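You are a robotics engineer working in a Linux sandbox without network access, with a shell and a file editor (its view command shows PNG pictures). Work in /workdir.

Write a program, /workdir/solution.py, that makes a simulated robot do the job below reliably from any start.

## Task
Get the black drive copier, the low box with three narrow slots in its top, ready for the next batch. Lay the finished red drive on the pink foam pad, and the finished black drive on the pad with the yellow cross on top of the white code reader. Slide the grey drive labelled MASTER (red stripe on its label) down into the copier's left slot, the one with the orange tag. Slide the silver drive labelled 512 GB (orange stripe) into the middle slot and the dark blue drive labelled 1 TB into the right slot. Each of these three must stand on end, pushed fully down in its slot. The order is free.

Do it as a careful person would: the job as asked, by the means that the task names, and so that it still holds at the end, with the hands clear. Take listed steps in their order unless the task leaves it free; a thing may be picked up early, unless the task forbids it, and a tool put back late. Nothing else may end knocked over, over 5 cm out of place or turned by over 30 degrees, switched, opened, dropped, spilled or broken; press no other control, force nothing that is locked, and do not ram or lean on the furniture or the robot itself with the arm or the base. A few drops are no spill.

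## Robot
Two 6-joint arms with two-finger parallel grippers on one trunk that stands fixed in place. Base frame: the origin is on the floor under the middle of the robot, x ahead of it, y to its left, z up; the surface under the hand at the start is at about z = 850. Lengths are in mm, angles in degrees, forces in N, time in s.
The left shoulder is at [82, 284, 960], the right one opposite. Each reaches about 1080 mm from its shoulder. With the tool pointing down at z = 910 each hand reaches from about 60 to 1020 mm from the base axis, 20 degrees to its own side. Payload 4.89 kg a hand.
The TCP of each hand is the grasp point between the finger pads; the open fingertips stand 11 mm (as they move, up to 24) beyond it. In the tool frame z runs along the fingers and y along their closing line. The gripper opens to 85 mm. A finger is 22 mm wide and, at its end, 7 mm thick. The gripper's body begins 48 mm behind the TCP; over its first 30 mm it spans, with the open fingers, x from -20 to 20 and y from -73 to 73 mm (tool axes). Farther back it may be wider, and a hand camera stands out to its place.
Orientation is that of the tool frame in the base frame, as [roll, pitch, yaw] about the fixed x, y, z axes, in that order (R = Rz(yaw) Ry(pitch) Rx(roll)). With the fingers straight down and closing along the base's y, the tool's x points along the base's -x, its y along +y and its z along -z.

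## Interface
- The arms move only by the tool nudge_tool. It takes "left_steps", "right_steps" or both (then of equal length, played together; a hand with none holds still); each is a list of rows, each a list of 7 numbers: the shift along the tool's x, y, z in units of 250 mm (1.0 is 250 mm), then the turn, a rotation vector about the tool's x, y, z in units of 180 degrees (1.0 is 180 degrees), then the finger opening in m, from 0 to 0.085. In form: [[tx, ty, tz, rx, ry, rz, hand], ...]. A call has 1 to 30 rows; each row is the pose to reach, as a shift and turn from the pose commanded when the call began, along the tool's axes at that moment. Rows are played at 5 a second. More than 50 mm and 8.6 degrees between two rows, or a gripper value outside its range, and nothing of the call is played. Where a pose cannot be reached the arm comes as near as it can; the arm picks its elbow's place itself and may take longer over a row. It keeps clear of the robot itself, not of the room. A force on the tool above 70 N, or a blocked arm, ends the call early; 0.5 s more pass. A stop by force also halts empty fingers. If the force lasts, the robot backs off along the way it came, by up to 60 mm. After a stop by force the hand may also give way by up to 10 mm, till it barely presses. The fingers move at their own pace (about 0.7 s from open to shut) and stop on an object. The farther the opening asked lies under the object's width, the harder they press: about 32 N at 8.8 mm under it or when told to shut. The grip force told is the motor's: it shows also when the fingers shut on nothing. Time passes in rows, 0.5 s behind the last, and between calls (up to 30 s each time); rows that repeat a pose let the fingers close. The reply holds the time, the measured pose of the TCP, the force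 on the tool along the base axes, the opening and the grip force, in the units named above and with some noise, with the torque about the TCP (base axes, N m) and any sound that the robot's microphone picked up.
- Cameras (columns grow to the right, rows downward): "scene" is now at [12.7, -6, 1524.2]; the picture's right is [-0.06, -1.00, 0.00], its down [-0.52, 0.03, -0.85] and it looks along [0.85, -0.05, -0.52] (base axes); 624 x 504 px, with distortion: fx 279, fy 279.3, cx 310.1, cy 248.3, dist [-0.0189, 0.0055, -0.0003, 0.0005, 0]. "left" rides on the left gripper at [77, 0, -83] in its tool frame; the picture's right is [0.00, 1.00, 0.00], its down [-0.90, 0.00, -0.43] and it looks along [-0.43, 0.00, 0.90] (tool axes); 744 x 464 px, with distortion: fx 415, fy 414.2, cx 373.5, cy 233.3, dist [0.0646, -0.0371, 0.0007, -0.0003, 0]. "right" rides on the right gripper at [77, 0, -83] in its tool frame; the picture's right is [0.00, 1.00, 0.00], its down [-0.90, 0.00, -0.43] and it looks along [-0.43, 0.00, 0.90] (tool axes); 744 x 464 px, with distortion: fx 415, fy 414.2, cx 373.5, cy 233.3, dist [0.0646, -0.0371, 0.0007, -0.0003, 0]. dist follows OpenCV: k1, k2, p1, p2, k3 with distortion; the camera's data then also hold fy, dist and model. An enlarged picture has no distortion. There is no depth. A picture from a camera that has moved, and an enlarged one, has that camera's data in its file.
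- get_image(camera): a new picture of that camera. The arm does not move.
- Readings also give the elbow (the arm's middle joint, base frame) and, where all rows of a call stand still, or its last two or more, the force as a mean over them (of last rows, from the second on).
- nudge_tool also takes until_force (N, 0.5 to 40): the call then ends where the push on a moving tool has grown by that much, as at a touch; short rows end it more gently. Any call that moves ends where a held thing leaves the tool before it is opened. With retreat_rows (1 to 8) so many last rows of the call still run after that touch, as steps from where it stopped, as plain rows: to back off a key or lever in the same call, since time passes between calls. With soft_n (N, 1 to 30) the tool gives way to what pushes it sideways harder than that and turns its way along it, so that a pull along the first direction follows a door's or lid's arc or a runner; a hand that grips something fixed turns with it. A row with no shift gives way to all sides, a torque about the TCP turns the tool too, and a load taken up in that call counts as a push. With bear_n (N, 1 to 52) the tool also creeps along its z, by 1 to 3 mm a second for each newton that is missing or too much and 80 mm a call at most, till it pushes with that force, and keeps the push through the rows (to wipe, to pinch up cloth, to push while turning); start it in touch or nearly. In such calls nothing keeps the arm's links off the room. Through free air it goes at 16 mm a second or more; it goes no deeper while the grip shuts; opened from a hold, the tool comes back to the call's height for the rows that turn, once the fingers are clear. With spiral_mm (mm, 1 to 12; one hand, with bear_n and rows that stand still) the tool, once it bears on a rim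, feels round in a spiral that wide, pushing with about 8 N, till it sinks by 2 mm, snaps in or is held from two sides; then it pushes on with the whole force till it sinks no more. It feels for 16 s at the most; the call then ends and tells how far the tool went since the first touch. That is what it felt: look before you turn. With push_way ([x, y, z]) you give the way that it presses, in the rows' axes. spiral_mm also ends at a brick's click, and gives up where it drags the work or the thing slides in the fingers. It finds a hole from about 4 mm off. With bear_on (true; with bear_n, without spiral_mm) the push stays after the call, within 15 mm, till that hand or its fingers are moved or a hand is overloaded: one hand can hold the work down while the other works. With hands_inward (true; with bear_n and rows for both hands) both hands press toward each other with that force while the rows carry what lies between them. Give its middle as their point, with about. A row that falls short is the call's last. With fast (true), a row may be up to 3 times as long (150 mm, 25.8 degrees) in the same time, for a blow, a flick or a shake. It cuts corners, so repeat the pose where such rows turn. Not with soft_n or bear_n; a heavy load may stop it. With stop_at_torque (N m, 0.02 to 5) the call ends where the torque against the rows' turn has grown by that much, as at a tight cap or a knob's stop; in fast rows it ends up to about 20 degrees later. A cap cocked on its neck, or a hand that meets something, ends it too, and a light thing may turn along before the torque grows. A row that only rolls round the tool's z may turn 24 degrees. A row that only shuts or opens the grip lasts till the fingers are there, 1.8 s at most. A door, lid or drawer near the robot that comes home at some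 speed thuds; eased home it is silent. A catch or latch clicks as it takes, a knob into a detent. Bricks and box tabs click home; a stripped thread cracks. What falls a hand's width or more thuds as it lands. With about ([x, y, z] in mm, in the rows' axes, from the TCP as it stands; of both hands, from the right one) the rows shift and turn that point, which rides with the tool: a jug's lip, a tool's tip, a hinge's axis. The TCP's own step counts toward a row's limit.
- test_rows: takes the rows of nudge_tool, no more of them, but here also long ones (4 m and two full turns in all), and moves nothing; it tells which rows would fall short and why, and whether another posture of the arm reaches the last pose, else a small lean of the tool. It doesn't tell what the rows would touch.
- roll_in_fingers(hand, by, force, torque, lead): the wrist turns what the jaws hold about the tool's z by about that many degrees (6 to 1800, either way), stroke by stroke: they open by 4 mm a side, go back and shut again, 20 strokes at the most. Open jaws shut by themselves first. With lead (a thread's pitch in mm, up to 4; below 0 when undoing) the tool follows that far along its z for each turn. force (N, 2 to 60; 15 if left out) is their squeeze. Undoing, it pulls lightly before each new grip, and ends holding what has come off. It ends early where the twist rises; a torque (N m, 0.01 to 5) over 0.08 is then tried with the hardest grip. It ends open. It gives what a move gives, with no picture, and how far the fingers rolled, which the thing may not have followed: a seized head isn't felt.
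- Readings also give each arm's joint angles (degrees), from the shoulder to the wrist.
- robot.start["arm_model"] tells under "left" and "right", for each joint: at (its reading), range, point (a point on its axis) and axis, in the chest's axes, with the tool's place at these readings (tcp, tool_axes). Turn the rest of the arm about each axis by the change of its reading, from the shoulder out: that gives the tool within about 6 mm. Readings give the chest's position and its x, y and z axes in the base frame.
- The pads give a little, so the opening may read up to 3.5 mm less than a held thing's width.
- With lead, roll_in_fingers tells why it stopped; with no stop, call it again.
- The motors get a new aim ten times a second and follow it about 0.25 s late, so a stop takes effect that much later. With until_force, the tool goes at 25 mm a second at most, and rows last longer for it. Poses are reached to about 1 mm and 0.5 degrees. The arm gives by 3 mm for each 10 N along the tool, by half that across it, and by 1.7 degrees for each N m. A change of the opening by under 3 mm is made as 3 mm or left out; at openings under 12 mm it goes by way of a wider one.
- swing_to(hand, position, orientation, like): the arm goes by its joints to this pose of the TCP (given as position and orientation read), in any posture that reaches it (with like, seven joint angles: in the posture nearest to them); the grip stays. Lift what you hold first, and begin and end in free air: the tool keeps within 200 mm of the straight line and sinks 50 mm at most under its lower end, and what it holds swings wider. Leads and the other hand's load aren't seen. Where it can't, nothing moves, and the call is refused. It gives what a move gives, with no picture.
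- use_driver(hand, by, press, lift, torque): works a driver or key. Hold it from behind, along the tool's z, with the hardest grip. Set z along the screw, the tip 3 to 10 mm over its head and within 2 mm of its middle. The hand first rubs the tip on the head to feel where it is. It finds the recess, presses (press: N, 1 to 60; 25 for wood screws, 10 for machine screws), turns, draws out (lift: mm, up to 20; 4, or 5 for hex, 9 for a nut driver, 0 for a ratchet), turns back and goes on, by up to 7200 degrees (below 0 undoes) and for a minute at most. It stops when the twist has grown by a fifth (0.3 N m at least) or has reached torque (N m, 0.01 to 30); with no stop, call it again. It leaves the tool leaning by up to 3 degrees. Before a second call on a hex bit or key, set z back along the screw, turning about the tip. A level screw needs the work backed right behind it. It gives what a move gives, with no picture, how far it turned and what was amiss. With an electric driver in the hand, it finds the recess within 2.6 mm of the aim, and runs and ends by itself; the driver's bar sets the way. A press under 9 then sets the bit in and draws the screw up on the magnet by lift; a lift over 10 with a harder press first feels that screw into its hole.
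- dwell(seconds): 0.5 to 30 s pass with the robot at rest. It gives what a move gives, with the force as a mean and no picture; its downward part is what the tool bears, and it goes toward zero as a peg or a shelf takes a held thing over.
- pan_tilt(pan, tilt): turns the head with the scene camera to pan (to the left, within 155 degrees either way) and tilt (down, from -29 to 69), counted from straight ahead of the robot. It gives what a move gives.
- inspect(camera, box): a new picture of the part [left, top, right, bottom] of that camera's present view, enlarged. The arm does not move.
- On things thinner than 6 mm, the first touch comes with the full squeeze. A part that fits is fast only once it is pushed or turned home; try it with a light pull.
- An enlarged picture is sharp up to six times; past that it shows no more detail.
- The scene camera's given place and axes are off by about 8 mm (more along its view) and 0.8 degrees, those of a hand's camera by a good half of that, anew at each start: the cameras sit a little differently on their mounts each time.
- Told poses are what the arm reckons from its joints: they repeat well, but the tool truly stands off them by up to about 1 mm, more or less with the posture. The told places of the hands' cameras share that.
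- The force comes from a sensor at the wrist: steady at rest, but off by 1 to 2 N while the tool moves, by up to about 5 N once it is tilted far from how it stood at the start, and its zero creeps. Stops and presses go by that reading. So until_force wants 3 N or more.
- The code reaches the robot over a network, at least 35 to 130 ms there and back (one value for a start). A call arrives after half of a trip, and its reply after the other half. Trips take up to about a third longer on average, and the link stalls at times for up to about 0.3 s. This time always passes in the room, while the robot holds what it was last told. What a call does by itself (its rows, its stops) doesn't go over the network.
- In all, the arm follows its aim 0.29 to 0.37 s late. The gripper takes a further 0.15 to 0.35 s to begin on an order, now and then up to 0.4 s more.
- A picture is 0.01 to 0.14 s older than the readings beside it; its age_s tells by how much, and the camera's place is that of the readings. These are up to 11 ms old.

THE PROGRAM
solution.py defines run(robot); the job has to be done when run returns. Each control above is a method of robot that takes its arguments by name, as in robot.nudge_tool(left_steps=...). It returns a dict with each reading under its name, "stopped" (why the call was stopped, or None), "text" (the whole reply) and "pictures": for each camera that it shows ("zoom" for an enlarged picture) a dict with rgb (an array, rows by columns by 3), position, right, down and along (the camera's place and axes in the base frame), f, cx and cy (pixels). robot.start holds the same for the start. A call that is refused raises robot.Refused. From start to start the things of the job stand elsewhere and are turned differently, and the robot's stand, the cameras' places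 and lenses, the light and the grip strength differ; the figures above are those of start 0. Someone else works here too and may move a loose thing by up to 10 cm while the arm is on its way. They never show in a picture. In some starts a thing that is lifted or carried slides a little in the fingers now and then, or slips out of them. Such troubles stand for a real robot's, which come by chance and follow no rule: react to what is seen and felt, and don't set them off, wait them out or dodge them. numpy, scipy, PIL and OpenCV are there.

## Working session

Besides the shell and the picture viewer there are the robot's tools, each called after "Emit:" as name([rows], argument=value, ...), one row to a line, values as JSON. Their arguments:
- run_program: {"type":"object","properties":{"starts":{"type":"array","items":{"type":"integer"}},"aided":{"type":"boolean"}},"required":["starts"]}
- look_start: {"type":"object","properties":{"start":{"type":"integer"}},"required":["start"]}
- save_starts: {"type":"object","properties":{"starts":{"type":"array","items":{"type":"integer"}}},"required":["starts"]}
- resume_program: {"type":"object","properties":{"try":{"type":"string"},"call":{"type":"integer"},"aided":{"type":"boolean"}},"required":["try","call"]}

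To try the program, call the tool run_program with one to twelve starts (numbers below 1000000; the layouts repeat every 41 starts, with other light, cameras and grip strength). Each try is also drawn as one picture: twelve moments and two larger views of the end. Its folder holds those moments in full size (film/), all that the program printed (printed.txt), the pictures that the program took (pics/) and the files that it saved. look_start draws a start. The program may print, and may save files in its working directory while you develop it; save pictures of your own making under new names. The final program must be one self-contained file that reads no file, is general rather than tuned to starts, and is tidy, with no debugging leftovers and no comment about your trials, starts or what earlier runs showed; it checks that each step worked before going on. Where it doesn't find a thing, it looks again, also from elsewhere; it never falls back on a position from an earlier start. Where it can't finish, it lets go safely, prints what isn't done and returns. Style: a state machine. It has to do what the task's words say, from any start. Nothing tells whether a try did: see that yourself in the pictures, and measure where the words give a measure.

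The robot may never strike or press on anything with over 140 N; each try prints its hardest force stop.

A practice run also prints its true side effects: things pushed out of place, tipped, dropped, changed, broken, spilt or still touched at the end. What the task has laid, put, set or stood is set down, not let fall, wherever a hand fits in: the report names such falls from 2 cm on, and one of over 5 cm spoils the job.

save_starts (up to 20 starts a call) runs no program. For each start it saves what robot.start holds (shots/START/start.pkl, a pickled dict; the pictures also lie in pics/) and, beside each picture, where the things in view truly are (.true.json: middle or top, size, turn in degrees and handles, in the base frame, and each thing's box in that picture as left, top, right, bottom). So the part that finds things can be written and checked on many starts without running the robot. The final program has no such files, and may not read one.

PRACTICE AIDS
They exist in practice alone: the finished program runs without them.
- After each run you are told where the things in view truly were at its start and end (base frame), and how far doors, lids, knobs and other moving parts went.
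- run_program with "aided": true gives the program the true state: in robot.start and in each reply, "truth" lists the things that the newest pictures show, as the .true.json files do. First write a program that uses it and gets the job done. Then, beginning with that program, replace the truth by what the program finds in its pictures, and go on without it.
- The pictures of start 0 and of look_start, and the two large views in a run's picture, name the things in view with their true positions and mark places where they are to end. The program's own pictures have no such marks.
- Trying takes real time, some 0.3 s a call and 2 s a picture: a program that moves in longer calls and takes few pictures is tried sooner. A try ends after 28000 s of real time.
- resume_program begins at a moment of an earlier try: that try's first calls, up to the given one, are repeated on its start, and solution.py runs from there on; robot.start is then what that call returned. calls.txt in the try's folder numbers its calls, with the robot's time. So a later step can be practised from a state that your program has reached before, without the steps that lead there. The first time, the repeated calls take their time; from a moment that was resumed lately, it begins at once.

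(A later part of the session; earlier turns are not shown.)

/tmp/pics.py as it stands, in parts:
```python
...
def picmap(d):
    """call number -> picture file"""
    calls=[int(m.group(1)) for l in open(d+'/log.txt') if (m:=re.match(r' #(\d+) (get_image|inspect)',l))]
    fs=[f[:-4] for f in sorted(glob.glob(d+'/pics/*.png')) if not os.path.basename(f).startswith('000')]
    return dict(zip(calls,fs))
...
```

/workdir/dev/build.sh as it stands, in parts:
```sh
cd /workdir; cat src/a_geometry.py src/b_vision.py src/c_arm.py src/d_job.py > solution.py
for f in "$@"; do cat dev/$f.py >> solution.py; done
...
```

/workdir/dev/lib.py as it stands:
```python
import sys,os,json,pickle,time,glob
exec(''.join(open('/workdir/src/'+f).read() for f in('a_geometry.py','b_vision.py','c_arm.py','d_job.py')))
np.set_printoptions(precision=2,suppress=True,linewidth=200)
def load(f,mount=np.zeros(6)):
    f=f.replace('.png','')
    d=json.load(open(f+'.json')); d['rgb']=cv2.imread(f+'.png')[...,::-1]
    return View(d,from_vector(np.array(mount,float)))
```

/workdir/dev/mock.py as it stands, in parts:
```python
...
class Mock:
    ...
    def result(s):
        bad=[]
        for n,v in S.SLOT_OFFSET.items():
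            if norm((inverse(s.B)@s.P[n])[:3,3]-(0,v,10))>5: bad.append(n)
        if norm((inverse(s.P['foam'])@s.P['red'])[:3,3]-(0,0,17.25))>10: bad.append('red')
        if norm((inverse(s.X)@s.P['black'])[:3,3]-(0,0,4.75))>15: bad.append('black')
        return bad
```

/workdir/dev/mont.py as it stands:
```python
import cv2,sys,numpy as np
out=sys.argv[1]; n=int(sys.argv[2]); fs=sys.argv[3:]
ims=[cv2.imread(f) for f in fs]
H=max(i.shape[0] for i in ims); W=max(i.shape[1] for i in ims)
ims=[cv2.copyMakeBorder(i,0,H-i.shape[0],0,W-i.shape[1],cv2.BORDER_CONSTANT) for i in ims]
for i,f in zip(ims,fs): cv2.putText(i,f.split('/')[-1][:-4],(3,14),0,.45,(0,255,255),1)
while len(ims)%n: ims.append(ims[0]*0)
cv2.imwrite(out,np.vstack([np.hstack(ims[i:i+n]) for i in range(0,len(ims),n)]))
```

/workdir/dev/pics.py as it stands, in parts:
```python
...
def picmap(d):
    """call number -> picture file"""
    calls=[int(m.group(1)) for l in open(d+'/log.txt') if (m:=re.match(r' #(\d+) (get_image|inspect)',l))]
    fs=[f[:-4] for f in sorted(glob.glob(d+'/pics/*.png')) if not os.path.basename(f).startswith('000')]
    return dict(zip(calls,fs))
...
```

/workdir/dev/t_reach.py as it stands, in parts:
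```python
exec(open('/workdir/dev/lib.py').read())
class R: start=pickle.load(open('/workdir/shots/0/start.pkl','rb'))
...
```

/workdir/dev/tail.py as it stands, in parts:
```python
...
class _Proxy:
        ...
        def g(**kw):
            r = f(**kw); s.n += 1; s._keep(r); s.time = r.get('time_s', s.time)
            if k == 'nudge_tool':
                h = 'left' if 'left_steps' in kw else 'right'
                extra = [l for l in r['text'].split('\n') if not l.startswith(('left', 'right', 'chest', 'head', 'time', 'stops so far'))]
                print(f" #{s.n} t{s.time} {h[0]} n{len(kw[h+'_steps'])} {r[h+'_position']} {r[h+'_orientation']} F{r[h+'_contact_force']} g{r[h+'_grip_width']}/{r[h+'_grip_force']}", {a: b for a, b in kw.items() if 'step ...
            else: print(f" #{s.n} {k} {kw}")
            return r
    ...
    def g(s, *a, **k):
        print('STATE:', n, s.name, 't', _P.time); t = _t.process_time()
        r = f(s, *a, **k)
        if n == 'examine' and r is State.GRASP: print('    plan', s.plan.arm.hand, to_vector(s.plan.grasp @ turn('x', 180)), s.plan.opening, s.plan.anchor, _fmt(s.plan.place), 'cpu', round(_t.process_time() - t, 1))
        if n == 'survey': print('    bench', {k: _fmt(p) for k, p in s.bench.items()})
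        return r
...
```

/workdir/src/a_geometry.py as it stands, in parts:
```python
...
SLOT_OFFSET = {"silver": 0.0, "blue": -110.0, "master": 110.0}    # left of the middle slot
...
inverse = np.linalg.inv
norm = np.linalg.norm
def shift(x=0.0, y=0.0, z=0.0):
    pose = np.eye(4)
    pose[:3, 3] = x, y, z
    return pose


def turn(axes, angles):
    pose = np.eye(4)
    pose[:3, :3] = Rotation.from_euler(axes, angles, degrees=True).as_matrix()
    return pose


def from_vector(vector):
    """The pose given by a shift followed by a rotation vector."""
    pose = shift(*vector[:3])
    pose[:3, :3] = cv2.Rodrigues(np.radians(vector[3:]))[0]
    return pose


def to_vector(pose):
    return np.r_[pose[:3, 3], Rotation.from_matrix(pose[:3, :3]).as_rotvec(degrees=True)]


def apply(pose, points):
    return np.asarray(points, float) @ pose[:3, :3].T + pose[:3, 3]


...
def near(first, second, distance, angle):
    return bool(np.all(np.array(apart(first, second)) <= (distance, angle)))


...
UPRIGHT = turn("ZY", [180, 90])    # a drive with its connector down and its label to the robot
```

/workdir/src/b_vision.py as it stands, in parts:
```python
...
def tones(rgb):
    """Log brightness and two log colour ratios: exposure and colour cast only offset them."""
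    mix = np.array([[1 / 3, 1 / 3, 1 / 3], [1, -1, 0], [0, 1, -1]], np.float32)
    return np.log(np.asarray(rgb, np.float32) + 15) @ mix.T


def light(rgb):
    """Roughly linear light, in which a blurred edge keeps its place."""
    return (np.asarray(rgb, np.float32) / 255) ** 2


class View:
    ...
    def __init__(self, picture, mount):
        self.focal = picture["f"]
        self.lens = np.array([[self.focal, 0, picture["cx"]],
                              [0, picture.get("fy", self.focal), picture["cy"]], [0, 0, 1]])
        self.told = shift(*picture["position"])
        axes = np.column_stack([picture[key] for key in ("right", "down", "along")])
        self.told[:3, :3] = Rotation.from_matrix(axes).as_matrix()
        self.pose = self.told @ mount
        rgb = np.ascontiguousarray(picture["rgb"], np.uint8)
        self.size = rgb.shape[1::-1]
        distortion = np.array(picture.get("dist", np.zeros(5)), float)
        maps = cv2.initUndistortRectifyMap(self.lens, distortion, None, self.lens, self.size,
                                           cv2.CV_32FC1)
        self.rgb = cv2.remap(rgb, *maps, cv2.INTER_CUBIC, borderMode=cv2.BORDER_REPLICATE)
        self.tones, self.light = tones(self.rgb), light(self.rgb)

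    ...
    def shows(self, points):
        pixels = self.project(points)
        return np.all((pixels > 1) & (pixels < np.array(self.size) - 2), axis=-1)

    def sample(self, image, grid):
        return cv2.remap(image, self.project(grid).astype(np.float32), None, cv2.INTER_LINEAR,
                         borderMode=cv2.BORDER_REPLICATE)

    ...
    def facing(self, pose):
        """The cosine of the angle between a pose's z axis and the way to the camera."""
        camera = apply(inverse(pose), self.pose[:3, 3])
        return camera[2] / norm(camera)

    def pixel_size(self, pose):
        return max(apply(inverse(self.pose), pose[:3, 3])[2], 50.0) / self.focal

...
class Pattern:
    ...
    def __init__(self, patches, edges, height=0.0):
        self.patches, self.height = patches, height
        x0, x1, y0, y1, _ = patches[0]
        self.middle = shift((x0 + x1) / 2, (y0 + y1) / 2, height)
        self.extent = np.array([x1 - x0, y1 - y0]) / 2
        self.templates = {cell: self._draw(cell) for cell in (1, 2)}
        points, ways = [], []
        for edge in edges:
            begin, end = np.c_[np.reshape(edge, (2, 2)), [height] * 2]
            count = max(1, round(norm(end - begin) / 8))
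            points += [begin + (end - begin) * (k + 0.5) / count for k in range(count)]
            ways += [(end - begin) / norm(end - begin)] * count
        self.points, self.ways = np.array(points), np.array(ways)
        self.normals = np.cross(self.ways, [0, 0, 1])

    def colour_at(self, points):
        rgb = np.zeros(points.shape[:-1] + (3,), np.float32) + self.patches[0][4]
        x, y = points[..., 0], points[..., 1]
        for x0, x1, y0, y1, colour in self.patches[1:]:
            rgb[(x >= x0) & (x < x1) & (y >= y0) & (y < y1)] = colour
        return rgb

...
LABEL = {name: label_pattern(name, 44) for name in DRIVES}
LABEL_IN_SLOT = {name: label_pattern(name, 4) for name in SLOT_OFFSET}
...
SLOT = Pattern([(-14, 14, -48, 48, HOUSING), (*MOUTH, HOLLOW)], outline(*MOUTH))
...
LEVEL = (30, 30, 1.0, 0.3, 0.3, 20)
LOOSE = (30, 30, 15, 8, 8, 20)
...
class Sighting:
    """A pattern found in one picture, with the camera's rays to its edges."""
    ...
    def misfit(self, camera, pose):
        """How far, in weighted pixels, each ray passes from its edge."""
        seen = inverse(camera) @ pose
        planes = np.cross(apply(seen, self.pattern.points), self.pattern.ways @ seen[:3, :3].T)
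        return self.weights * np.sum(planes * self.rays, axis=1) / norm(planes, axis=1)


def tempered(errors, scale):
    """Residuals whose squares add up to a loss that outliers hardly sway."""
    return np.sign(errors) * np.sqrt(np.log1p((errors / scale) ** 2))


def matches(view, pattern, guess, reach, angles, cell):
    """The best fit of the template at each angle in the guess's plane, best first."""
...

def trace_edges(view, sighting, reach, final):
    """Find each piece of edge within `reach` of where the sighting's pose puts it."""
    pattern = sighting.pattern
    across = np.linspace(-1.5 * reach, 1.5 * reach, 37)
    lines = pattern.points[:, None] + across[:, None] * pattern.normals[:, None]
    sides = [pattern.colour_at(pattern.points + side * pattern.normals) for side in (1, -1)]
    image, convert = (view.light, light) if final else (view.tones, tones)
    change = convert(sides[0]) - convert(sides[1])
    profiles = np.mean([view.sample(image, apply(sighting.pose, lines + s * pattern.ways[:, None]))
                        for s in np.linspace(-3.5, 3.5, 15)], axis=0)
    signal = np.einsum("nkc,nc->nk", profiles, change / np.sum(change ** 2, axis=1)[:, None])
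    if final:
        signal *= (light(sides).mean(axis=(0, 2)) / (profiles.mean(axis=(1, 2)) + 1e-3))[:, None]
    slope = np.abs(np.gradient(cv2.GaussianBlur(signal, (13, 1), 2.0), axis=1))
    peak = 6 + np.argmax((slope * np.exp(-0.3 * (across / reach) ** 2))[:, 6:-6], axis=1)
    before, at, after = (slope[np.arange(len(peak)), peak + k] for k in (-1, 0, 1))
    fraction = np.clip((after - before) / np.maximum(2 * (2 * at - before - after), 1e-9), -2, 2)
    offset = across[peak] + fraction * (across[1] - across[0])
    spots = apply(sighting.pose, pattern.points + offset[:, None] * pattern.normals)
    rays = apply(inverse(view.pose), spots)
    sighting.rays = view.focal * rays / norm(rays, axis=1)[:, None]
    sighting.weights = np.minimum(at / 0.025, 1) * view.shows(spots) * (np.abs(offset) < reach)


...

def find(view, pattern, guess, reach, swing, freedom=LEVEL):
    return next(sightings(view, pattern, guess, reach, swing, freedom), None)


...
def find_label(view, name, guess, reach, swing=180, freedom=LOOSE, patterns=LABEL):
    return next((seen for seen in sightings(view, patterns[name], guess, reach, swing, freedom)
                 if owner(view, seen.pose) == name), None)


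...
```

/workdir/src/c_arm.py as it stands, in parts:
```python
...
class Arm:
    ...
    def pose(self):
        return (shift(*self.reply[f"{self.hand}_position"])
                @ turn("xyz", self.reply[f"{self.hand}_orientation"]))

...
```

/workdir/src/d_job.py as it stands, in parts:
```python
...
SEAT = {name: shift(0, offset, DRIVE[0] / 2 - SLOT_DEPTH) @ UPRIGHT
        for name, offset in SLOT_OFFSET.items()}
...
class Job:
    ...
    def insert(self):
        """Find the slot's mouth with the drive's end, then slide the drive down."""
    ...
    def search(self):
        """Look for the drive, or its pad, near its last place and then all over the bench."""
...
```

View /workdir/view/m.png

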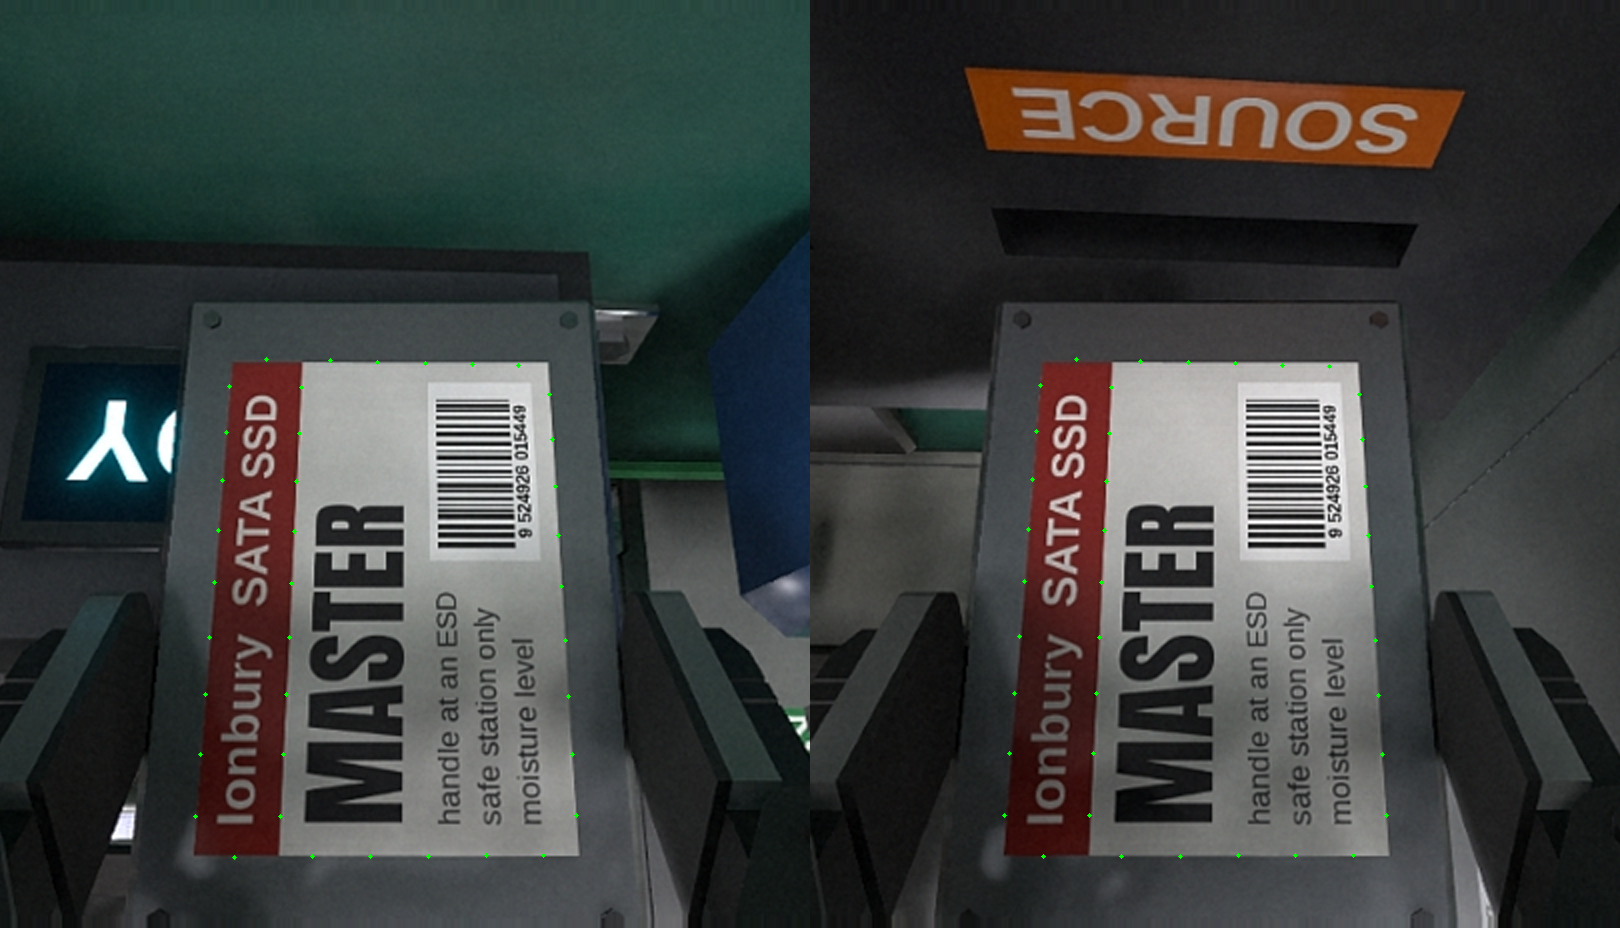

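```bash
cd /workdir && cat > dev/mkset.py <<'E'
exec(open('/workdir/dev/lib.py').read())
sys.path.insert(0,'dev'); from pics import picmap
import re
num=lambda s:[float(x) for x in re.findall(r'-?\d+\.?\d*(?:e[-+]\d+)?',s)]
S=[]
for d in sys.argv[1:]:
    pm=picmap(d); txt=open(d+'/log.txt').read()
    m=eval(re.search(r'adjust (\[.*?\])',txt).group(1)); cal=False; state=None; npress=0
    for l in txt.split('\n'):
        if l.startswith('STATE:'): state,name=l.split()[1:3]
        if 'adjust' in l: cal=True
        if r:=re.match(r' #\d+ t\S+ l n\d+ (\[.*?\]) (\[.*?\])',l): tool=shift(*eval(r.group(1)))@turn('xyz',eval(r.group(2)))
        if r:=re.match(r' #(\d+) (get_image|inspect)',l): pic=pm[int(r.group(1))]; seen=set()
        if l.startswith('    plan'): grasp=from_vector(np.array(num(l[l.index('['):l.index(']')])))@turn('x',180)
        if (r:=re.match(r'    label (\w+) (\[.*?\]) yaw (\S+) tilt (\S+) like (\S+) sup (\S+) err (\[.*?\]) tyaw (\S+) ttilt (\S+)',l)):
            n=r.group(1); c=np.array(num(r.group(2)))-num(r.group(7))
            if n in seen or norm(num(r.group(7)))>20 or r.group(8)=='None': continue
            if r.group(9)=='0':
                seen.add(n); c[2]-=.25
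                S.append(dict(kind='lying' if 'left' in pic else 'head',run=d,pic=pic,mount=m,name=n,pose=shift(*c)@turn('z',float(r.group(8))),tour=not cal))
            elif r.group(9)=='90' and abs(c[2]-940)<1:
                seen.add(n); S.append(dict(kind='seated' if 'left' in pic else 'headseated',run=d,pic=pic,mount=m,name=n,pose=shift(*c)@turn('z',cyaw)@UPRIGHT))
        if r:=re.search(r"'copier': '(\[.*?\]) yaw (\S+)",l): cyaw=float(r.group(2))
        if r:=re.match(r"    find tag (\[.*?\]) .* err (\[.*?\])",l): tag=np.array(num(r.group(1)))-num(r.group(2))
        if l.startswith('    find other') and 'x' not in seen:
            seen.add('x'); S.append(dict(kind='held',run=d,pic=pic,mount=m,name=name,pose=tool@inverse(grasp)))
        if l.startswith('    find slot'):
            S.append(dict(kind='slot',run=d,pic=pic,mount=m,name=name,pose=shift(tag[0],tag[1],930)@turn('z',cyaw)@shift(y=SLOT_OFFSET[name]-110)))
# thin out repeats
out=[]
for s in S:
    j=json.load(open(s['pic']+'.json')); s['cam']=np.array(j['position'])
    if sum(o['run']==s['run'] and o['kind']==s['kind'] and o['name']==s['name'] and norm(o['cam']-s['cam'])<6 for o in out)<(3 if s['kind']=='slot' else 1): out.append(s)
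import collections; print(collections.Counter(s['kind'] for s in out))
pickle.dump(out,open('dev/set.pkl','wb'))
E
python3 dev/mkset.py runs/014_*
cat > dev/t_set.py <<'E'
exec(open('/workdir/dev/lib.py').read())
import collections
S=pickle.load(open('dev/set.pkl','rb')); rng=np.random.default_rng(0)
MO=pickle.load(open('dev/mounts.pkl','rb')) if os.path.exists('dev/mounts.pkl') else {}
kinds=sys.argv[1].split(','); verbose=len(sys.argv)>2
R=collections.defaultdict(list); t0=time.time()
for s in S:
    if s['kind'] not in kinds: continue
    k=s['kind']; v=load(s['pic'],np.zeros(6) if k.startswith('head') else MO.get(s['run'],s['mount']))
    for rep in range(2):
        if k in('lying','head'): g=shift(*rng.uniform(-1,1,3)*(8,8,10))@s['pose']@turn('z',rng.uniform(-5,5)); f=find_label(v,s['name'],g,60,10)
        elif k.endswith('seated'): g=shift(*rng.uniform(-1,1,3)*(3,3,10))@s['pose']; f=find_label(v,s['name'],g,40,10,patterns=LABEL_IN_SLOT)
        elif k=='held': g=s['pose']@from_vector(rng.uniform(-1,1,6)*(6,1,3,1,5,1)); f=find(v,LABEL[s['name']],g,30,10,LOOSE)
        elif k=='slot': g=s['pose']@from_vector(rng.uniform(-1,1,6)*(3,3,.5,0,0,.5)); f=find(v,SLOT,g,8,0)
        if f is None: R[k,s['run']].append((s,None,None)); continue
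        e=to_vector(inverse(s['pose'])@f.pose)
        if k not in('held','slot'): e[:3]=f.pose[:3,3]-s['pose'][:3,3]
        R[k,s['run']].append((s,e,f))
for (k,run),L in sorted(R.items()):
    E=np.array([e for _,e,_ in L if e is not None]); med=np.median(E,0)
    use={'held':[1,3,5],'slot':[0,1,2,5]}.get(k,[0,1,2,3,4,5])
    lim=np.array([1.5,1.5,1.5,1.2,1.2,1.2])*(3 if k.startswith('head') else .6 if k=='slot' else 1)
    bad=[(s,e,f) for s,e,f in L if e is not None and np.any(np.abs(e-med)[use]>lim[use])]
    print(k,run[5:],'n',len(L),'miss',sum(e is None for _,e,_ in L),'bad',len(bad),'med',med,'p90',np.percentile(np.abs(E-med),90,axis=0),'minsup %.2f'%min(f.support for _,_,f in L if f))
    if verbose:
        for s,e,f in bad: print('     bad',s['pic'][-8:],s['name'],e-med,'%.2f %.2f'%(f.likeness,f.support))
        for s,e,f in L:
            if e is None: print('     miss',s['pic'][-8:],s['name'])
print('secs',time.time()-t0)
E
python3 dev/t_set.py lying,held,slot,seated,head,headseated
```

```text
Counter({'lying': 174, 'held': 114, 'slot': 44, 'head': 23, 'seated': 16, 'headseated': 9})
head 014_start1 n 8 miss 0 bad 3 med [22.75 -8.96 10.39  0.13 -0.06  0.49] p90 [3.86 1.03 5.57 1.13 1.27 0.68] minsup 1.00
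head 014_start2 n 10 miss 0 bad 2 med [ -8.93 -15.87   1.67  -0.06  -0.23  -1.3 ] p90 [10.52  1.93  7.91  0.48  0.3   1.02] minsup 0.92
head 014_start21 n 10 miss 0 bad 0 med [ -4.53 -10.4    3.88  -0.51  -0.17  -0.39] p90 [2.3  0.82 2.72 0.19 0.21 0.25] minsup 0.92
head 014_start3 n 8 miss 0 bad 0 med [ 6.04 19.1   2.37 -0.51  0.46  0.16] p90 [1.51 2.01 3.44 1.28 0.97 0.6 ] minsup 0.90
head 014_start9 n 10 miss 0 bad 0 med [ 2.27 -3.09 -5.98 -0.    0.07 -0.33] p90 [1.47 2.05 1.59 0.62 0.25 0.43] minsup 0.90
headseated 014_start1 n 2 miss 0 bad 0 med [  4.74 -12.65  11.32   1.84  -6.47   3.4 ] p90 [0.52 0.12 0.25 0.1  0.15 0.05] minsup 1.00
headseated 014_start2 n 6 miss 0 bad 0 med [ -9.51 -18.25   0.52  -0.61   0.13   0.68] p90 [0.27 0.14 1.33 1.28 1.57 0.16] minsup 1.00
headseated 014_start21 n 4 miss 0 bad 0 med [ -5.46 -11.55   4.38  -0.23  -0.15   0.57] p90 [0.95 0.05 0.48 0.71 0.88 0.3 ] minsup 1.00
headseated 014_start3 n 6 miss 0 bad 2 med [ 2.35 17.71  2.54 -0.83 -1.78 -0.84] p90 [3.61 2.26 5.18 2.01 0.8  0.42] minsup 1.00
held 014_start1 n 58 miss 2 bad 9 med [ 0.21 -0.27 -0.76  0.46 -0.08 -0.02] p90 [0.89 0.58 0.67 1.26 0.41 0.43] minsup 0.59
held 014_start2 n 40 miss 2 bad 4 med [ 0.27 -0.   -0.06  0.54 -0.12 -0.22] p90 [0.51 0.32 0.58 1.21 0.23 0.31] minsup 0.79
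held 014_start21 n 40 miss 2 bad 2 med [ 0.25 -0.16 -0.15  0.73 -0.04 -0.2 ] p90 [0.45 0.32 0.73 0.8  0.4  0.26] minsup 0.64
held 014_start3 n 54 miss 4 bad 8 med [-0.04  0.33 -0.37  1.   -0.11  0.04] p90 [0.74 0.47 0.79 2.16 1.02 0.33] minsup 0.67
held 014_start9 n 36 miss 2 bad 9 med [ 0.03 -0.7  -0.16  0.64 -0.01 -0.04] p90 [0.55 0.35 0.77 1.66 0.52 0.57] minsup 0.54
lying 014_start1 n 90 miss 0 bad 9 med [-0.2  -0.11 -0.92  0.61 -0.07 -0.24] p90 [0.79 0.7  0.46 1.13 0.32 0.57] minsup 0.59
lying 014_start2 n 60 miss 2 bad 12 med [ 0.16 -0.21  0.13  0.33 -0.   -0.23] p90 [0.65 0.62 0.51 1.52 0.37 0.75] minsup 0.64
lying 014_start21 n 66 miss 0 bad 10 med [ 0.13  0.04  0.58  0.49  0.02 -0.28] p90 [0.56 0.5  0.42 1.41 0.36 0.75] minsup 0.69
lying 014_start3 n 74 miss 0 bad 22 med [-0.06 -0.36  0.75  0.92 -0.13  0.5 ] p90 [1.   1.51 0.97 1.73 0.71 0.32] minsup 0.54
lying 014_start9 n 58 miss 1 bad 24 med [ 0.36  0.48  3.37  1.07 -0.03 -0.3 ] p90 [1.77 1.36 1.39 1.49 1.07 0.47] minsup 0.59
seated 014_start1 n 2 miss 0 bad 0 med [-0.75 -0.3  -1.06  1.33  0.25  0.17] p90 [0. 0. 0. 0. 0. 0.] minsup 1.00
seated 014_start2 n 6 miss 0 bad 0 med [-1.44 -0.89  0.12  1.88 -0.63  0.2 ] p90 [0.96 0.4  0.23 1.17 0.68 0.07] minsup 0.95
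seated 014_start21 n 4 miss 0 bad 0 med [-0.51 -0.28  0.46  2.35  0.53 -0.06] p90 [0.14 0.18 0.06 0.1  0.02 0.18] minsup 1.00
seated 014_start3 n 6 miss 0 bad 2 med [-1.68 -0.79  0.37  2.8  -0.83  0.21] p90 [0.32 0.96 0.07 1.64 0.47 0.23] minsup 1.00
seated 014_start9 n 14 miss 0 bad 8 med [-1.87  0.18  2.81 -0.36 -0.    0.04] p90 [1.63 0.59 0.33 3.65 0.72 0.11] minsup 1.00
slot 014_start1 n 24 miss 0 bad 18 med [-1.09  0.    0.24 -0.   -0.23 -0.2 ] p90 [1.67 0.69 1.07 0.01 0.12 0.18] minsup 0.95
slot 014_start2 n 14 miss 0 bad 0 med [-0.73 -0.94  0.4  -0.   -0.4  -0.02] p90 [0.64 0.23 0.18 0.01 0.11 0.34] minsup 0.85
slot 014_start21 n 12 miss 0 bad 0 med [-0.19  0.25  0.51 -0.   -0.36 -0.08] p90 [0.4  0.15 0.32 0.01 0.26 0.12] minsup 0.75
slot 014_start3 n 26 miss 0 bad 2 med [-0.92 -0.63  0.79  0.   -0.31  0.1 ] p90 [0.82 0.18 0.25 0.02 0.1  0.13] minsup 0.85
slot 014_start9 n 12 miss 0 bad 7 med [-1.69  0.42  2.21  0.   -0.41 -0.31] p90 [2.46 0.94 1.58 0.   0.33 0.51] minsup 0.70
secs 44.790544509887695
```

```bash
cd /workdir && cat > /tmp/t4.py <<'E'
exec(open('/workdir/dev/lib.py').read())
import collections
S=pickle.load(open('dev/set.pkl','rb'))
R=collections.defaultdict(list); strips=[]
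done=set()
for s in S:
    if s['kind']!='held': continue
    v=load(s['pic'],s['mount'])
    f=find(v,LABEL[s['name']],s['pose'],10,0,(30,30,15,.02,8,.3))
    if f is None or v.facing(f.pose)<.6: continue
    ys=np.arange(-38,38,.1); xs=np.arange(33.5,36,.25) if s['name'] in SEAT else np.arange(-36,-34,.25)
    grid=np.array([[(x,y,4.75) for y in ys] for x in xs])
    pr=v.sample(v.rgb.astype(np.float32),apply(f.pose,grid)).mean(0)
    if (s['run'],s['name']) not in done:
        done.add((s['run'],s['name'])); strips.append(np.repeat(np.repeat(pr[None],28,0),2,1))
    out=[]
    for gam in (1,2.2):
      lum=(pr**gam)@[.3,.59,.11]; g=np.abs(np.gradient(lum))
      e=[]
      for y in (-26,14.8,26):
        m=np.abs(ys-y)<1; w=np.maximum(g[m]-.4*g[m].max(),0); e.append((w*ys[m]).sum()/w.sum())
      out+= e+[(e[1]-e[0])/(e[2]-e[0])*52-26]
    R[s['name'],s['run']].append(out)
for k in sorted(R): print(k,len(R[k]),np.median(R[k],0))
cv2.imwrite('view/m.png',np.vstack(strips)[...,::-1])
E
python3 /tmp/t4.py
```

```text
('blue', 'runs/014_start1') 6 [-26.03  14.56  26.14  14.44 -25.89  14.42  26.08  14.34]
('blue', 'runs/014_start2') 5 [-26.03  14.48  26.11  14.4  -25.9   14.38  26.04  14.33]
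('blue', 'runs/014_start21') 5 [-26.11  14.58  26.1   14.49 -25.96  14.43  26.    14.43]
('blue', 'runs/014_start3') 6 [-26.01  14.47  26.06  14.42 -25.94  14.41  26.    14.4 ]
('blue', 'runs/014_start9') 5 [-25.96  14.41  26.08  14.32 -25.91  14.35  26.03  14.3 ]
('master', 'runs/014_start1') 6 [-26.02  14.55  25.91  14.58 -25.93  14.42  26.16  14.39]
('master', 'runs/014_start2') 5 [-26.02  14.52  25.92  14.58 -25.95  14.43  25.97  14.42]
('master', 'runs/014_start21') 5 [-26.02  14.54  25.73  14.73 -25.91  14.4   25.92  14.44]
('master', 'runs/014_start3') 11 [-26.    14.45  25.83  14.56 -25.93  14.39  25.95  14.41]
('master', 'runs/014_start9') 5 [-25.97  14.54  25.91  14.57 -25.96  14.43  25.97  14.43]
('red', 'runs/014_start1') 3 [-26.07  14.56  25.86  14.69 -25.93  14.42  25.84  14.53]
('red', 'runs/014_start2') 3 [-26.02  14.56  25.9   14.64 -25.94  14.46  25.97  14.46]
('red', 'runs/014_start21') 3 [-26.11  14.63  26.38  14.36 -25.97  14.52  26.24  14.33]
('red', 'runs/014_start3') 3 [-26.05  14.5   25.84  14.64 -25.95  14.45  25.96  14.47]
('red', 'runs/014_start9') 3 [-26.    14.48  25.85  14.59 -25.92  14.39  25.99  14.37]
('silver', 'runs/014_start1') 8 [-26.04  14.55  26.17  14.43 -25.95  14.47  26.06  14.4 ]
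('silver', 'runs/014_start2') 5 [-26.    14.5   26.1   14.48 -25.95  14.44  26.05  14.38]
('silver', 'runs/014_start21') 5 [-26.    14.59  25.81  14.73 -26.03  14.49  26.01  14.53]
('silver', 'runs/014_start3') 5 [-26.01  14.46  26.01  14.52 -26.    14.42  26.16  14.33]
('silver', 'runs/014_start9') 3 [-25.96  14.47  25.88  14.57 -25.93  14.44  25.91  14.49][ WARN:0@8.293] global loadsave.cpp:1063 imwrite_ Unsupported depth image for selected encoder is fallbacked to CV_8U.
```

```bash
cd /workdir && cp -r src src_v2 && python3 - <<'E'
import re
p='src/b_vision.py'; s=open(p).read()
s=s.replace('''    """Roughly linear light, in which a blurred edge keeps its place."""
    return (np.asarray(rgb, np.float32) / 255) ** 2
''','''    """Roughly linear brightness, in which a blurred edge keeps its place."""
    return (np.asarray(rgb, np.float32) @ np.float32([0.3, 0.59, 0.11]) / 255) ** 1.6
''')
s=s.replace('''        points, ways = [], []
        for edge in edges:
            begin, end = np.c_[np.reshape(edge, (2, 2)), [height] * 2]
            count = max(1, round(norm(end - begin) / 8))
            points += [begin + (end - begin) * (k + 0.5) / count for k in range(count)]
            ways += [(end - begin) / norm(end - begin)] * count
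        self.points, self.ways = np.array(points), np.array(ways)
        self.normals = np.cross(self.ways, [0, 0, 1])
''','''        points, pieces = [], []
        for edge in edges:
            begin, end = np.c_[np.reshape(edge, (2, 2)), [height] * 2]
            count = round(np.sqrt(norm(end - begin)))
            points += [begin + (end - begin) * (k + 0.5) / count for k in range(count)]
            pieces += [(end - begin) / count] * count
        self.points, self.pieces = np.array(points), np.array(pieces)
        self.normals = np.cross(self.pieces, [0, 0, 1]) / norm(self.pieces, axis=1)[:, None]
''')
s=s.replace("self.pattern.ways @ seen[:3, :3].T","self.pattern.pieces @ seen[:3, :3].T")
s=s.replace("14.6","14.5")
a=s.index('def trace_edges'); b=s.index('def find(view')
s=s[:a]+'''def trace_edges(view, sighting, reach, by_colour):
    """Find each piece of edge within `reach` of where the sighting's pose puts it."""
    pattern = sighting.pattern
    across = np.linspace(-1.5 * reach, 1.5 * reach, 37)
    lines = pattern.points[:, None] + across[:, None] * pattern.normals[:, None]
    profiles = np.mean([view.sample(view.tones if by_colour else view.light,
                                    apply(sighting.pose, lines + share * pattern.pieces[:, None]))
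                        for share in np.linspace(-0.45, 0.45, 15)], axis=0)
    if by_colour:
        change = np.subtract(*(tones(pattern.colour_at(pattern.points + side * pattern.normals))
                               for side in (1, -1)))
        signal = np.einsum("nkc,nc->nk", profiles, change / np.sum(change ** 2, axis=1)[:, None])
    else:
        signal = profiles / (profiles.mean(axis=1)[:, None] + 0.02)
    slope = np.gradient(cv2.GaussianBlur(signal, (13, 1), 2.0), axis=1)
    slope = np.maximum(slope, -slope * (0.3 if by_colour else 1))
    peak = 6 + np.argmax((slope * np.exp(-0.3 * (across / reach) ** 2))[:, 6:-6], axis=1)
    before, at, after = (slope[np.arange(len(peak)), peak + k] for k in (-1, 0, 1))
    fraction = np.clip((after - before) / np.maximum(2 * (2 * at - before - after), 1e-9), -2, 2)
    offset = across[peak] + fraction * (across[1] - across[0])
    spots = apply(sighting.pose, pattern.points + offset[:, None] * pattern.normals)
    rays = apply(inverse(view.pose), spots)
    sighting.rays = view.focal * rays / norm(rays, axis=1)[:, None]
    sighting.weights = (np.minimum(at / (0.025 if by_colour else 0.06), 1)
                        * view.shows(spots) * (np.abs(offset) < reach))


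def refine(view, pattern, pose, freedom):
    """Fit the pose to the pattern's edges and rate the result."""
    sighting = Sighting(pattern, view.told, pose)
    pixel = view.pixel_size(pose)
    change = np.zeros(6)
    for reach, slack, by_colour in ((3.5, 2.0, True), (2.5, 0.8, True),
                                    (1.2, 0.4, False), (0.8, 0.15, False)):
        trace_edges(view, sighting, max(reach, 2 * pixel), by_colour)
        scale = max(slack / pixel, 0.4)
        change = least_squares(
            lambda v: np.r_[tempered(sighting.misfit(view.pose, pose @ from_vector(v)), scale),
                            v / freedom], change, method="lm", max_nfev=100).x
        sighting.pose = pose @ from_vector(change)
    errors = np.abs(sighting.misfit(view.pose, sighting.pose))
    sighting.support = np.mean((sighting.weights > 0.1) & (errors < sighting.weights))
    sighting.likeness = matches(view, pattern, sighting.pose, 0, [0], 2)[0][0]
    return sighting


def sightings(view, pattern, guess, reach, swing, freedom):
    """Yield the likely places of a pattern within `reach` and `swing` of a guess."""
    if view.facing(guess) < 0.05:
        return
    tried = []
    angles = np.arange(-(swing // 10) * 10, min(swing + 1, 180), 10)
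    for score, pose in matches(view, pattern, guess, reach, angles, 2):
        if score < 0.4 or len(tried) == 3:
            return
        if not any(near(pose, other, 25, 45) for other in tried):
            tried.append(pose)
            ray = pose[:3, 3] - view.pose[:3, 3]
            fits = [matches(view, pattern, shift(*farther * ray) @ pose, 4, range(-6, 7, 2), 1)[0]
                    for farther in ([0] if freedom is LEVEL else np.linspace(-0.06, 0.06, 5))]
            seen = refine(view, pattern, max(fits, key=lambda fit: fit[0])[1], freedom)
            if min(seen.likeness, seen.support) > 0.5 and seen.merit > 1.2:
                yield seen


'''+s[b:]
open(p,'w').write(s)
E
python3 dev/t_set.py lying,held,slot,seated,head,headseated
```

```text
head 014_start1 n 8 miss 0 bad 4 med [22.8  -8.05  9.59  0.02  0.    0.42] p90 [3.71 1.92 5.3  1.33 1.5  0.64] minsup 0.88
head 014_start2 n 10 miss 0 bad 2 med [-10.84 -16.21   3.04  -0.2   -0.36  -1.29] p90 [9.42 2.45 7.34 0.51 0.21 0.97] minsup 0.74
head 014_start21 n 10 miss 0 bad 0 med [ -7.82 -10.59   6.91  -0.74  -0.05  -0.57] p90 [1.85 0.55 2.9  0.31 0.36 0.49] minsup 0.81
head 014_start3 n 8 miss 0 bad 2 med [ 4.11 18.91  3.54 -0.63  0.4   0.21] p90 [0.91 1.41 4.64 1.73 0.95 0.64] minsup 0.76
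head 014_start9 n 10 miss 0 bad 0 med [ 1.49 -3.45 -4.44  0.03 -0.03 -0.61] p90 [1.61 1.71 1.65 0.45 0.63 0.35] minsup 0.86
headseated 014_start1 n 2 miss 0 bad 0 med [  6.94 -12.12  10.4    1.17  -5.4    3.04] p90 [0.52 0.12 0.25 0.11 0.15 0.05] minsup 0.89
headseated 014_start2 n 6 miss 0 bad 0 med [-11.32 -18.54   2.13  -0.65  -0.45   0.71] p90 [0.67 0.49 1.53 0.96 1.5  0.17] minsup 0.96
headseated 014_start21 n 4 miss 0 bad 0 med [ -9.26 -11.43   5.74   0.16  -2.74   0.87] p90 [1.41 0.57 1.04 0.3  2.28 0.76] minsup 1.00
headseated 014_start3 n 6 miss 0 bad 0 med [ 2.97 17.34  3.96 -1.13 -1.   -0.88] p90 [2.04 0.63 1.84 1.   1.13 0.12] minsup 0.89
held 014_start1 n 58 miss 2 bad 4 med [ 0.28 -0.2  -0.61 -0.01 -0.14 -0.02] p90 [0.97 0.58 0.91 0.69 1.79 0.49] minsup 0.55
held 014_start2 n 40 miss 2 bad 1 med [ 0.27  0.02 -0.13 -0.   -0.2  -0.15] p90 [0.54 0.32 0.58 0.25 0.31 0.38] minsup 0.74
held 014_start21 n 40 miss 2 bad 2 med [ 0.27 -0.11 -0.21  0.01 -0.33 -0.2 ] p90 [0.44 0.38 0.57 0.95 0.64 0.22] minsup 0.60
held 014_start3 n 54 miss 2 bad 4 med [-0.    0.37 -0.46 -0.12 -0.26  0.04] p90 [0.78 0.5  1.58 0.59 4.05 0.37] minsup 0.64
held 014_start9 n 36 miss 3 bad 0 med [ 0.03 -0.65 -0.23 -0.09 -0.1  -0.01] p90 [0.52 0.29 0.78 0.55 0.33 0.55] minsup 0.81
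lying 014_start1 n 90 miss 0 bad 0 med [-0.3  -0.03 -0.68  0.05 -0.06 -0.24] p90 [0.7  0.58 0.49 0.77 0.31 0.61] minsup 0.81
lying 014_start2 n 60 miss 1 bad 2 med [ 0.12 -0.16  0.34  0.01  0.05 -0.18] p90 [0.45 0.55 0.34 0.35 0.42 0.67] minsup 0.88
lying 014_start21 n 66 miss 0 bad 0 med [-0.04  0.09  0.82  0.07 -0.07 -0.33] p90 [0.46 0.65 0.47 0.56 0.26 0.54] minsup 0.83
lying 014_start3 n 74 miss 0 bad 1 med [-0.09 -0.33  0.88  0.04 -0.14  0.51] p90 [0.73 0.78 0.48 0.65 0.61 0.23] minsup 0.74
lying 014_start9 n 58 miss 1 bad 9 med [ 0.33  0.56  3.48  0.1   0.03 -0.13] p90 [1.52 1.26 0.82 0.62 0.28 0.52] minsup 0.74
seated 014_start1 n 2 miss 0 bad 0 med [ 0.28 -0.08 -1.07 -2.57  0.75 -0.12] p90 [0.   0.   0.   0.01 0.01 0.  ] minsup 1.00
seated 014_start2 n 6 miss 0 bad 4 med [-0.67 -0.62  0.08 -1.21  0.04 -0.01] p90 [0.17 0.29 0.15 1.98 0.19 0.14] minsup 1.00
seated 014_start21 n 4 miss 0 bad 4 med [-0.26 -0.18  0.41 -0.66  0.21 -0.21] p90 [0.66 0.24 0.11 1.5  0.1  0.05] minsup 1.00
seated 014_start3 n 6 miss 0 bad 0 med [-0.78 -0.56  0.42 -0.64  0.02  0.14] p90 [0.63 0.75 0.11 0.42 0.43 0.24] minsup 1.00
seated 014_start9 n 14 miss 0 bad 4 med [-2.16  0.12  2.95 -1.18 -0.15 -0.04] p90 [0.66 0.44 0.39 2.48 0.61 0.18] minsup 0.93
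slot 014_start1 n 24 miss 0 bad 0 med [ 0.36 -0.18 -0.85  0.   -0.11 -0.24] p90 [0.56 0.19 0.2  0.02 0.09 0.2 ] minsup 0.92
slot 014_start2 n 14 miss 0 bad 0 med [-0.59 -0.94  0.22  0.01 -0.18 -0.05] p90 [0.69 0.22 0.19 0.02 0.14 0.18] minsup 0.88
slot 014_start21 n 12 miss 0 bad 0 med [-0.01  0.24  0.32  0.   -0.12 -0.06] p90 [0.39 0.14 0.3  0.02 0.12 0.13] minsup 0.67
slot 014_start3 n 26 miss 0 bad 2 med [-0.78 -0.63  0.67  0.01 -0.15  0.05] p90 [0.86 0.2  0.26 0.03 0.13 0.18] minsup 0.83
slot 014_start9 n 12 miss 0 bad 2 med [-2.47  0.55  2.78  0.03 -0.22 -0.33] p90 [4.13 1.1  2.79 0.02 0.22 0.54] minsup 0.62
secs 73.20941495895386
```

```bash
cd /workdir && python3 dev/t_set.py held,slot,seated,lying v | grep -v "^lying 014_start9" | cut -c1-150
```

```text
held 014_start1 n 58 miss 2 bad 3 med [ 0.28 -0.2  -0.61 -0.1  -0.12 -0.03] p90 [0.97 0.58 0.7  0.68 1.24 0.41] minsup 0.55
     bad 129_left silver [-0.88  1.39 -5.62  2.71 -5.61 -1.82] 0.66 0.64
     bad 143_left silver [ 0.8   0.28 -1.44  1.58 -4.13 -0.52] 0.71 0.74
     bad 503_left master [-2.61 -0.59  0.98 -1.1   4.54  1.35] 0.75 0.79
     miss 057_left black
     miss 060_left black
held 014_start2 n 40 miss 2 bad 1 med [ 0.26  0.02 -0.13 -0.01 -0.22 -0.15] p90 [0.55 0.32 0.58 0.25 0.31 0.38] minsup 0.60
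     bad 077_left silver [-1.26  0.74 -1.89  1.56  4.88  0.62] 0.77 0.69
     miss 058_left black
     miss 058_left black
held 014_start21 n 40 miss 1 bad 1 med [ 0.27 -0.16 -0.09 -0.07 -0.33 -0.2 ] p90 [0.43 0.43 0.71 0.96 0.64 0.22] minsup 0.60
     bad 061_left black [-12.59  -5.59   3.88  -2.18  -2.15 -13.86] 0.69 0.60
     miss 059_left black
held 014_start3 n 54 miss 2 bad 3 med [-0.    0.37 -0.44 -0.16 -0.26  0.01] p90 [0.72 0.74 0.65 0.54 1.14 0.35] minsup 0.57
     bad 060_left black [24.35 -0.74  0.06  0.16  2.24  1.38] 0.69 0.62
     bad 179_left master [ 0.73  0.3  -0.65  2.17 -3.9  -0.93] 0.55 0.76
     bad 179_left master [-1.36 -0.72  3.89 -1.5   7.98  1.67] 0.60 0.64
     miss 058_left black
     miss 058_left black
held 014_start9 n 36 miss 4 bad 0 med [ 0.03 -0.68 -0.23 -0.1  -0.12 -0.01] p90 [0.54 0.32 0.8  0.56 0.32 0.59] minsup 0.81
     miss 057_left black
     miss 057_left black
     miss 060_left black
     miss 060_left black
lying 014_start1 n 90 miss 0 bad 0 med [-0.3  -0.03 -0.68  0.05 -0.06 -0.24] p90 [0.7  0.58 0.49 0.77 0.31 0.61] minsup 0.81
lying 014_start2 n 60 miss 1 bad 0 med [ 0.12 -0.16  0.34  0.01  0.04 -0.18] p90 [0.45 0.55 0.33 0.35 0.35 0.67] minsup 0.86
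     miss 051_left black
lying 014_start21 n 66 miss 0 bad 1 med [-0.05  0.08  0.82  0.07 -0.06 -0.33] p90 [0.44 0.65 0.46 0.56 0.27 0.54] minsup 0.71
     bad 067_left black [ 0.12 -2.41  0.21  0.38  0.26  0.17] 0.90 0.71
lying 014_start3 n 74 miss 0 bad 1 med [-0.08 -0.25  0.87  0.04 -0.14  0.51] p90 [0.75 0.72 0.5  0.65 0.62 0.23] minsup 0.74
     bad 017_left master [ 0.59  5.9  -9.88  6.95 -0.95 -0.64] 0.77 0.90
     bad 071_left silver [-1.62  1.04 -0.53 -0.18  0.26 -0.18] 0.78 0.79
     bad 071_left silver [ 1.14  1.26 -1.58  1.09 -2.89 -1.44] 0.74 0.74
     bad 076_left silver [ 1.52  0.45 -1.18 -0.01 -0.52 -0.09] 0.82 0.83
     bad 076_left silver [ 1.52  0.45 -1.18 -0.02 -0.52 -0.09] 0.82 0.83
     bad 255_left blue [ 1.81 -0.12 -0.84  0.63  0.33  0.2 ] 0.95 1.00
     bad 255_left blue [ 1.81 -0.12 -0.84  0.63  0.33  0.2 ] 0.95 1.00
     bad 405_left master [ 1.81 -0.01 -1.23 -0.   -0.02 -0.46] 0.84 1.00
     bad 405_left master [ 1.81 -0.01 -1.23  0.   -0.02 -0.46] 0.84 1.00
     miss 051_left black
     miss 066_left black
seated 014_start1 n 2 miss 0 bad 0 med [ 0.28 -0.08 -1.06 -2.55  0.76 -0.12] p90 [0. 0. 0. 0. 0. 0.] minsup 1.00
seated 014_start2 n 6 miss 0 bad 4 med [-0.67 -0.62  0.08 -1.22  0.04 -0.01] p90 [0.16 0.29 0.15 1.99 0.19 0.14] minsup 1.00
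     bad 150_left blue [-0.    0.12 -0.15  1.98  0.07  0.14] 0.94 1.00
     bad 150_left blue [ 0.    0.11 -0.15  2.    0.07  0.14] 0.94 1.00
     bad 193_left master [-0.16 -0.   -0.   -1.65 -0.19 -0.01] 0.87 1.00
     bad 193_left master [-0.16  0.    0.   -1.65 -0.18 -0.01] 0.87 1.00
seated 014_start21 n 4 miss 0 bad 4 med [-0.26 -0.18  0.41 -0.67  0.19 -0.21] p90 [0.66 0.24 0.11 1.54 0.1  0.05] minsup 1.00
     bad 152_left blue [-0.65 -0.24  0.11  1.5  -0.07 -0.05] 0.96 1.00
     bad 152_left blue [-0.65 -0.24  0.11  1.5  -0.08 -0.05] 0.96 1.00
     bad 192_left master [ 0.66  0.24 -0.12 -1.56  0.07  0.05] 0.90 1.00
     bad 192_left master [ 0.65  0.24 -0.11 -1.5   0.11  0.05] 0.90 1.00
seated 014_start3 n 6 miss 0 bad 0 med [-0.79 -0.56  0.42 -0.64  0.02  0.14] p90 [0.63 0.75 0.11 0.42 0.43 0.24] minsup 1.00
seated 014_start9 n 14 miss 0 bad 4 med [-2.16  0.12  2.95 -1.18 -0.14 -0.04] p90 [0.66 0.44 0.39 2.48 0.59 0.18] minsup 0.93
     bad 107_left silver [ 0.12  0.22 -0.11 -1.5  -0.15  0.05] 0.88 1.00
     bad 107_left silver [ 0.12  0.22 -0.11 -1.5  -0.15  0.05] 0.88 1.00
     bad 271_left blue [-0.82 -0.14 -0.42  2.9   0.64 -0.05] 0.94 1.00
     bad 271_left blue [-0.82 -0.14 -0.42  2.9   0.66 -0.05] 0.94 1.00
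slot 014_start1 n 24 miss 0 bad 0 med [ 0.36 -0.18 -0.85 -0.   -0.11 -0.23] p90 [0.55 0.19 0.21 0.02 0.09 0.19] minsup 0.96
slot 014_start2 n 14 miss 0 bad 0 med [-0.59 -0.94  0.22  0.01 -0.18 -0.04] p90 [0.7  0.23 0.21 0.02 0.14 0.18] minsup 0.88
slot 014_start21 n 12 miss 1 bad 0 med [ 0.11  0.22  0.33 -0.   -0.12 -0.12] p90 [0.43 0.14 0.16 0.02 0.12 0.15] minsup 0.67
     miss 144_left blue
slot 014_start3 n 26 miss 0 bad 4 med [-0.76 -0.63  0.67  0.01 -0.15  0.05] p90 [0.92 0.2  0.25 0.03 0.13 0.18] minsup 0.83
     bad 158_left blue [-1.28  0.06  0.15 -0.02  0.08  0.19] 0.85 0.92
     bad 158_left blue [-1.27  0.06  0.14 -0.02  0.08  0.19] 0.85 0.92
     bad 160_left blue [-0.92 -0.11 -0.26 -0.01  0.13  0.15] 0.80 0.83
     bad 160_left blue [-0.93 -0.11 -0.25 -0.01  0.13  0.15] 0.79 0.83
slot 014_start9 n 12 miss 0 bad 0 med [-2.49  0.54  2.79  0.03 -0.22 -0.33] p90 [0.45 0.24 0.21 0.05 0.22 0.48] minsup 0.79
secs 75.82410597801208
```

```bash
cd /workdir && python3 dev/mont.py view/m.png 2 runs/014_start2/pics/058_left.png runs/014_start21/pics/144_left.png runs/014_start3/pics/{158,179,071}_left.png runs/014_start2/pics/051_left.png
```

```text
(no output)
```

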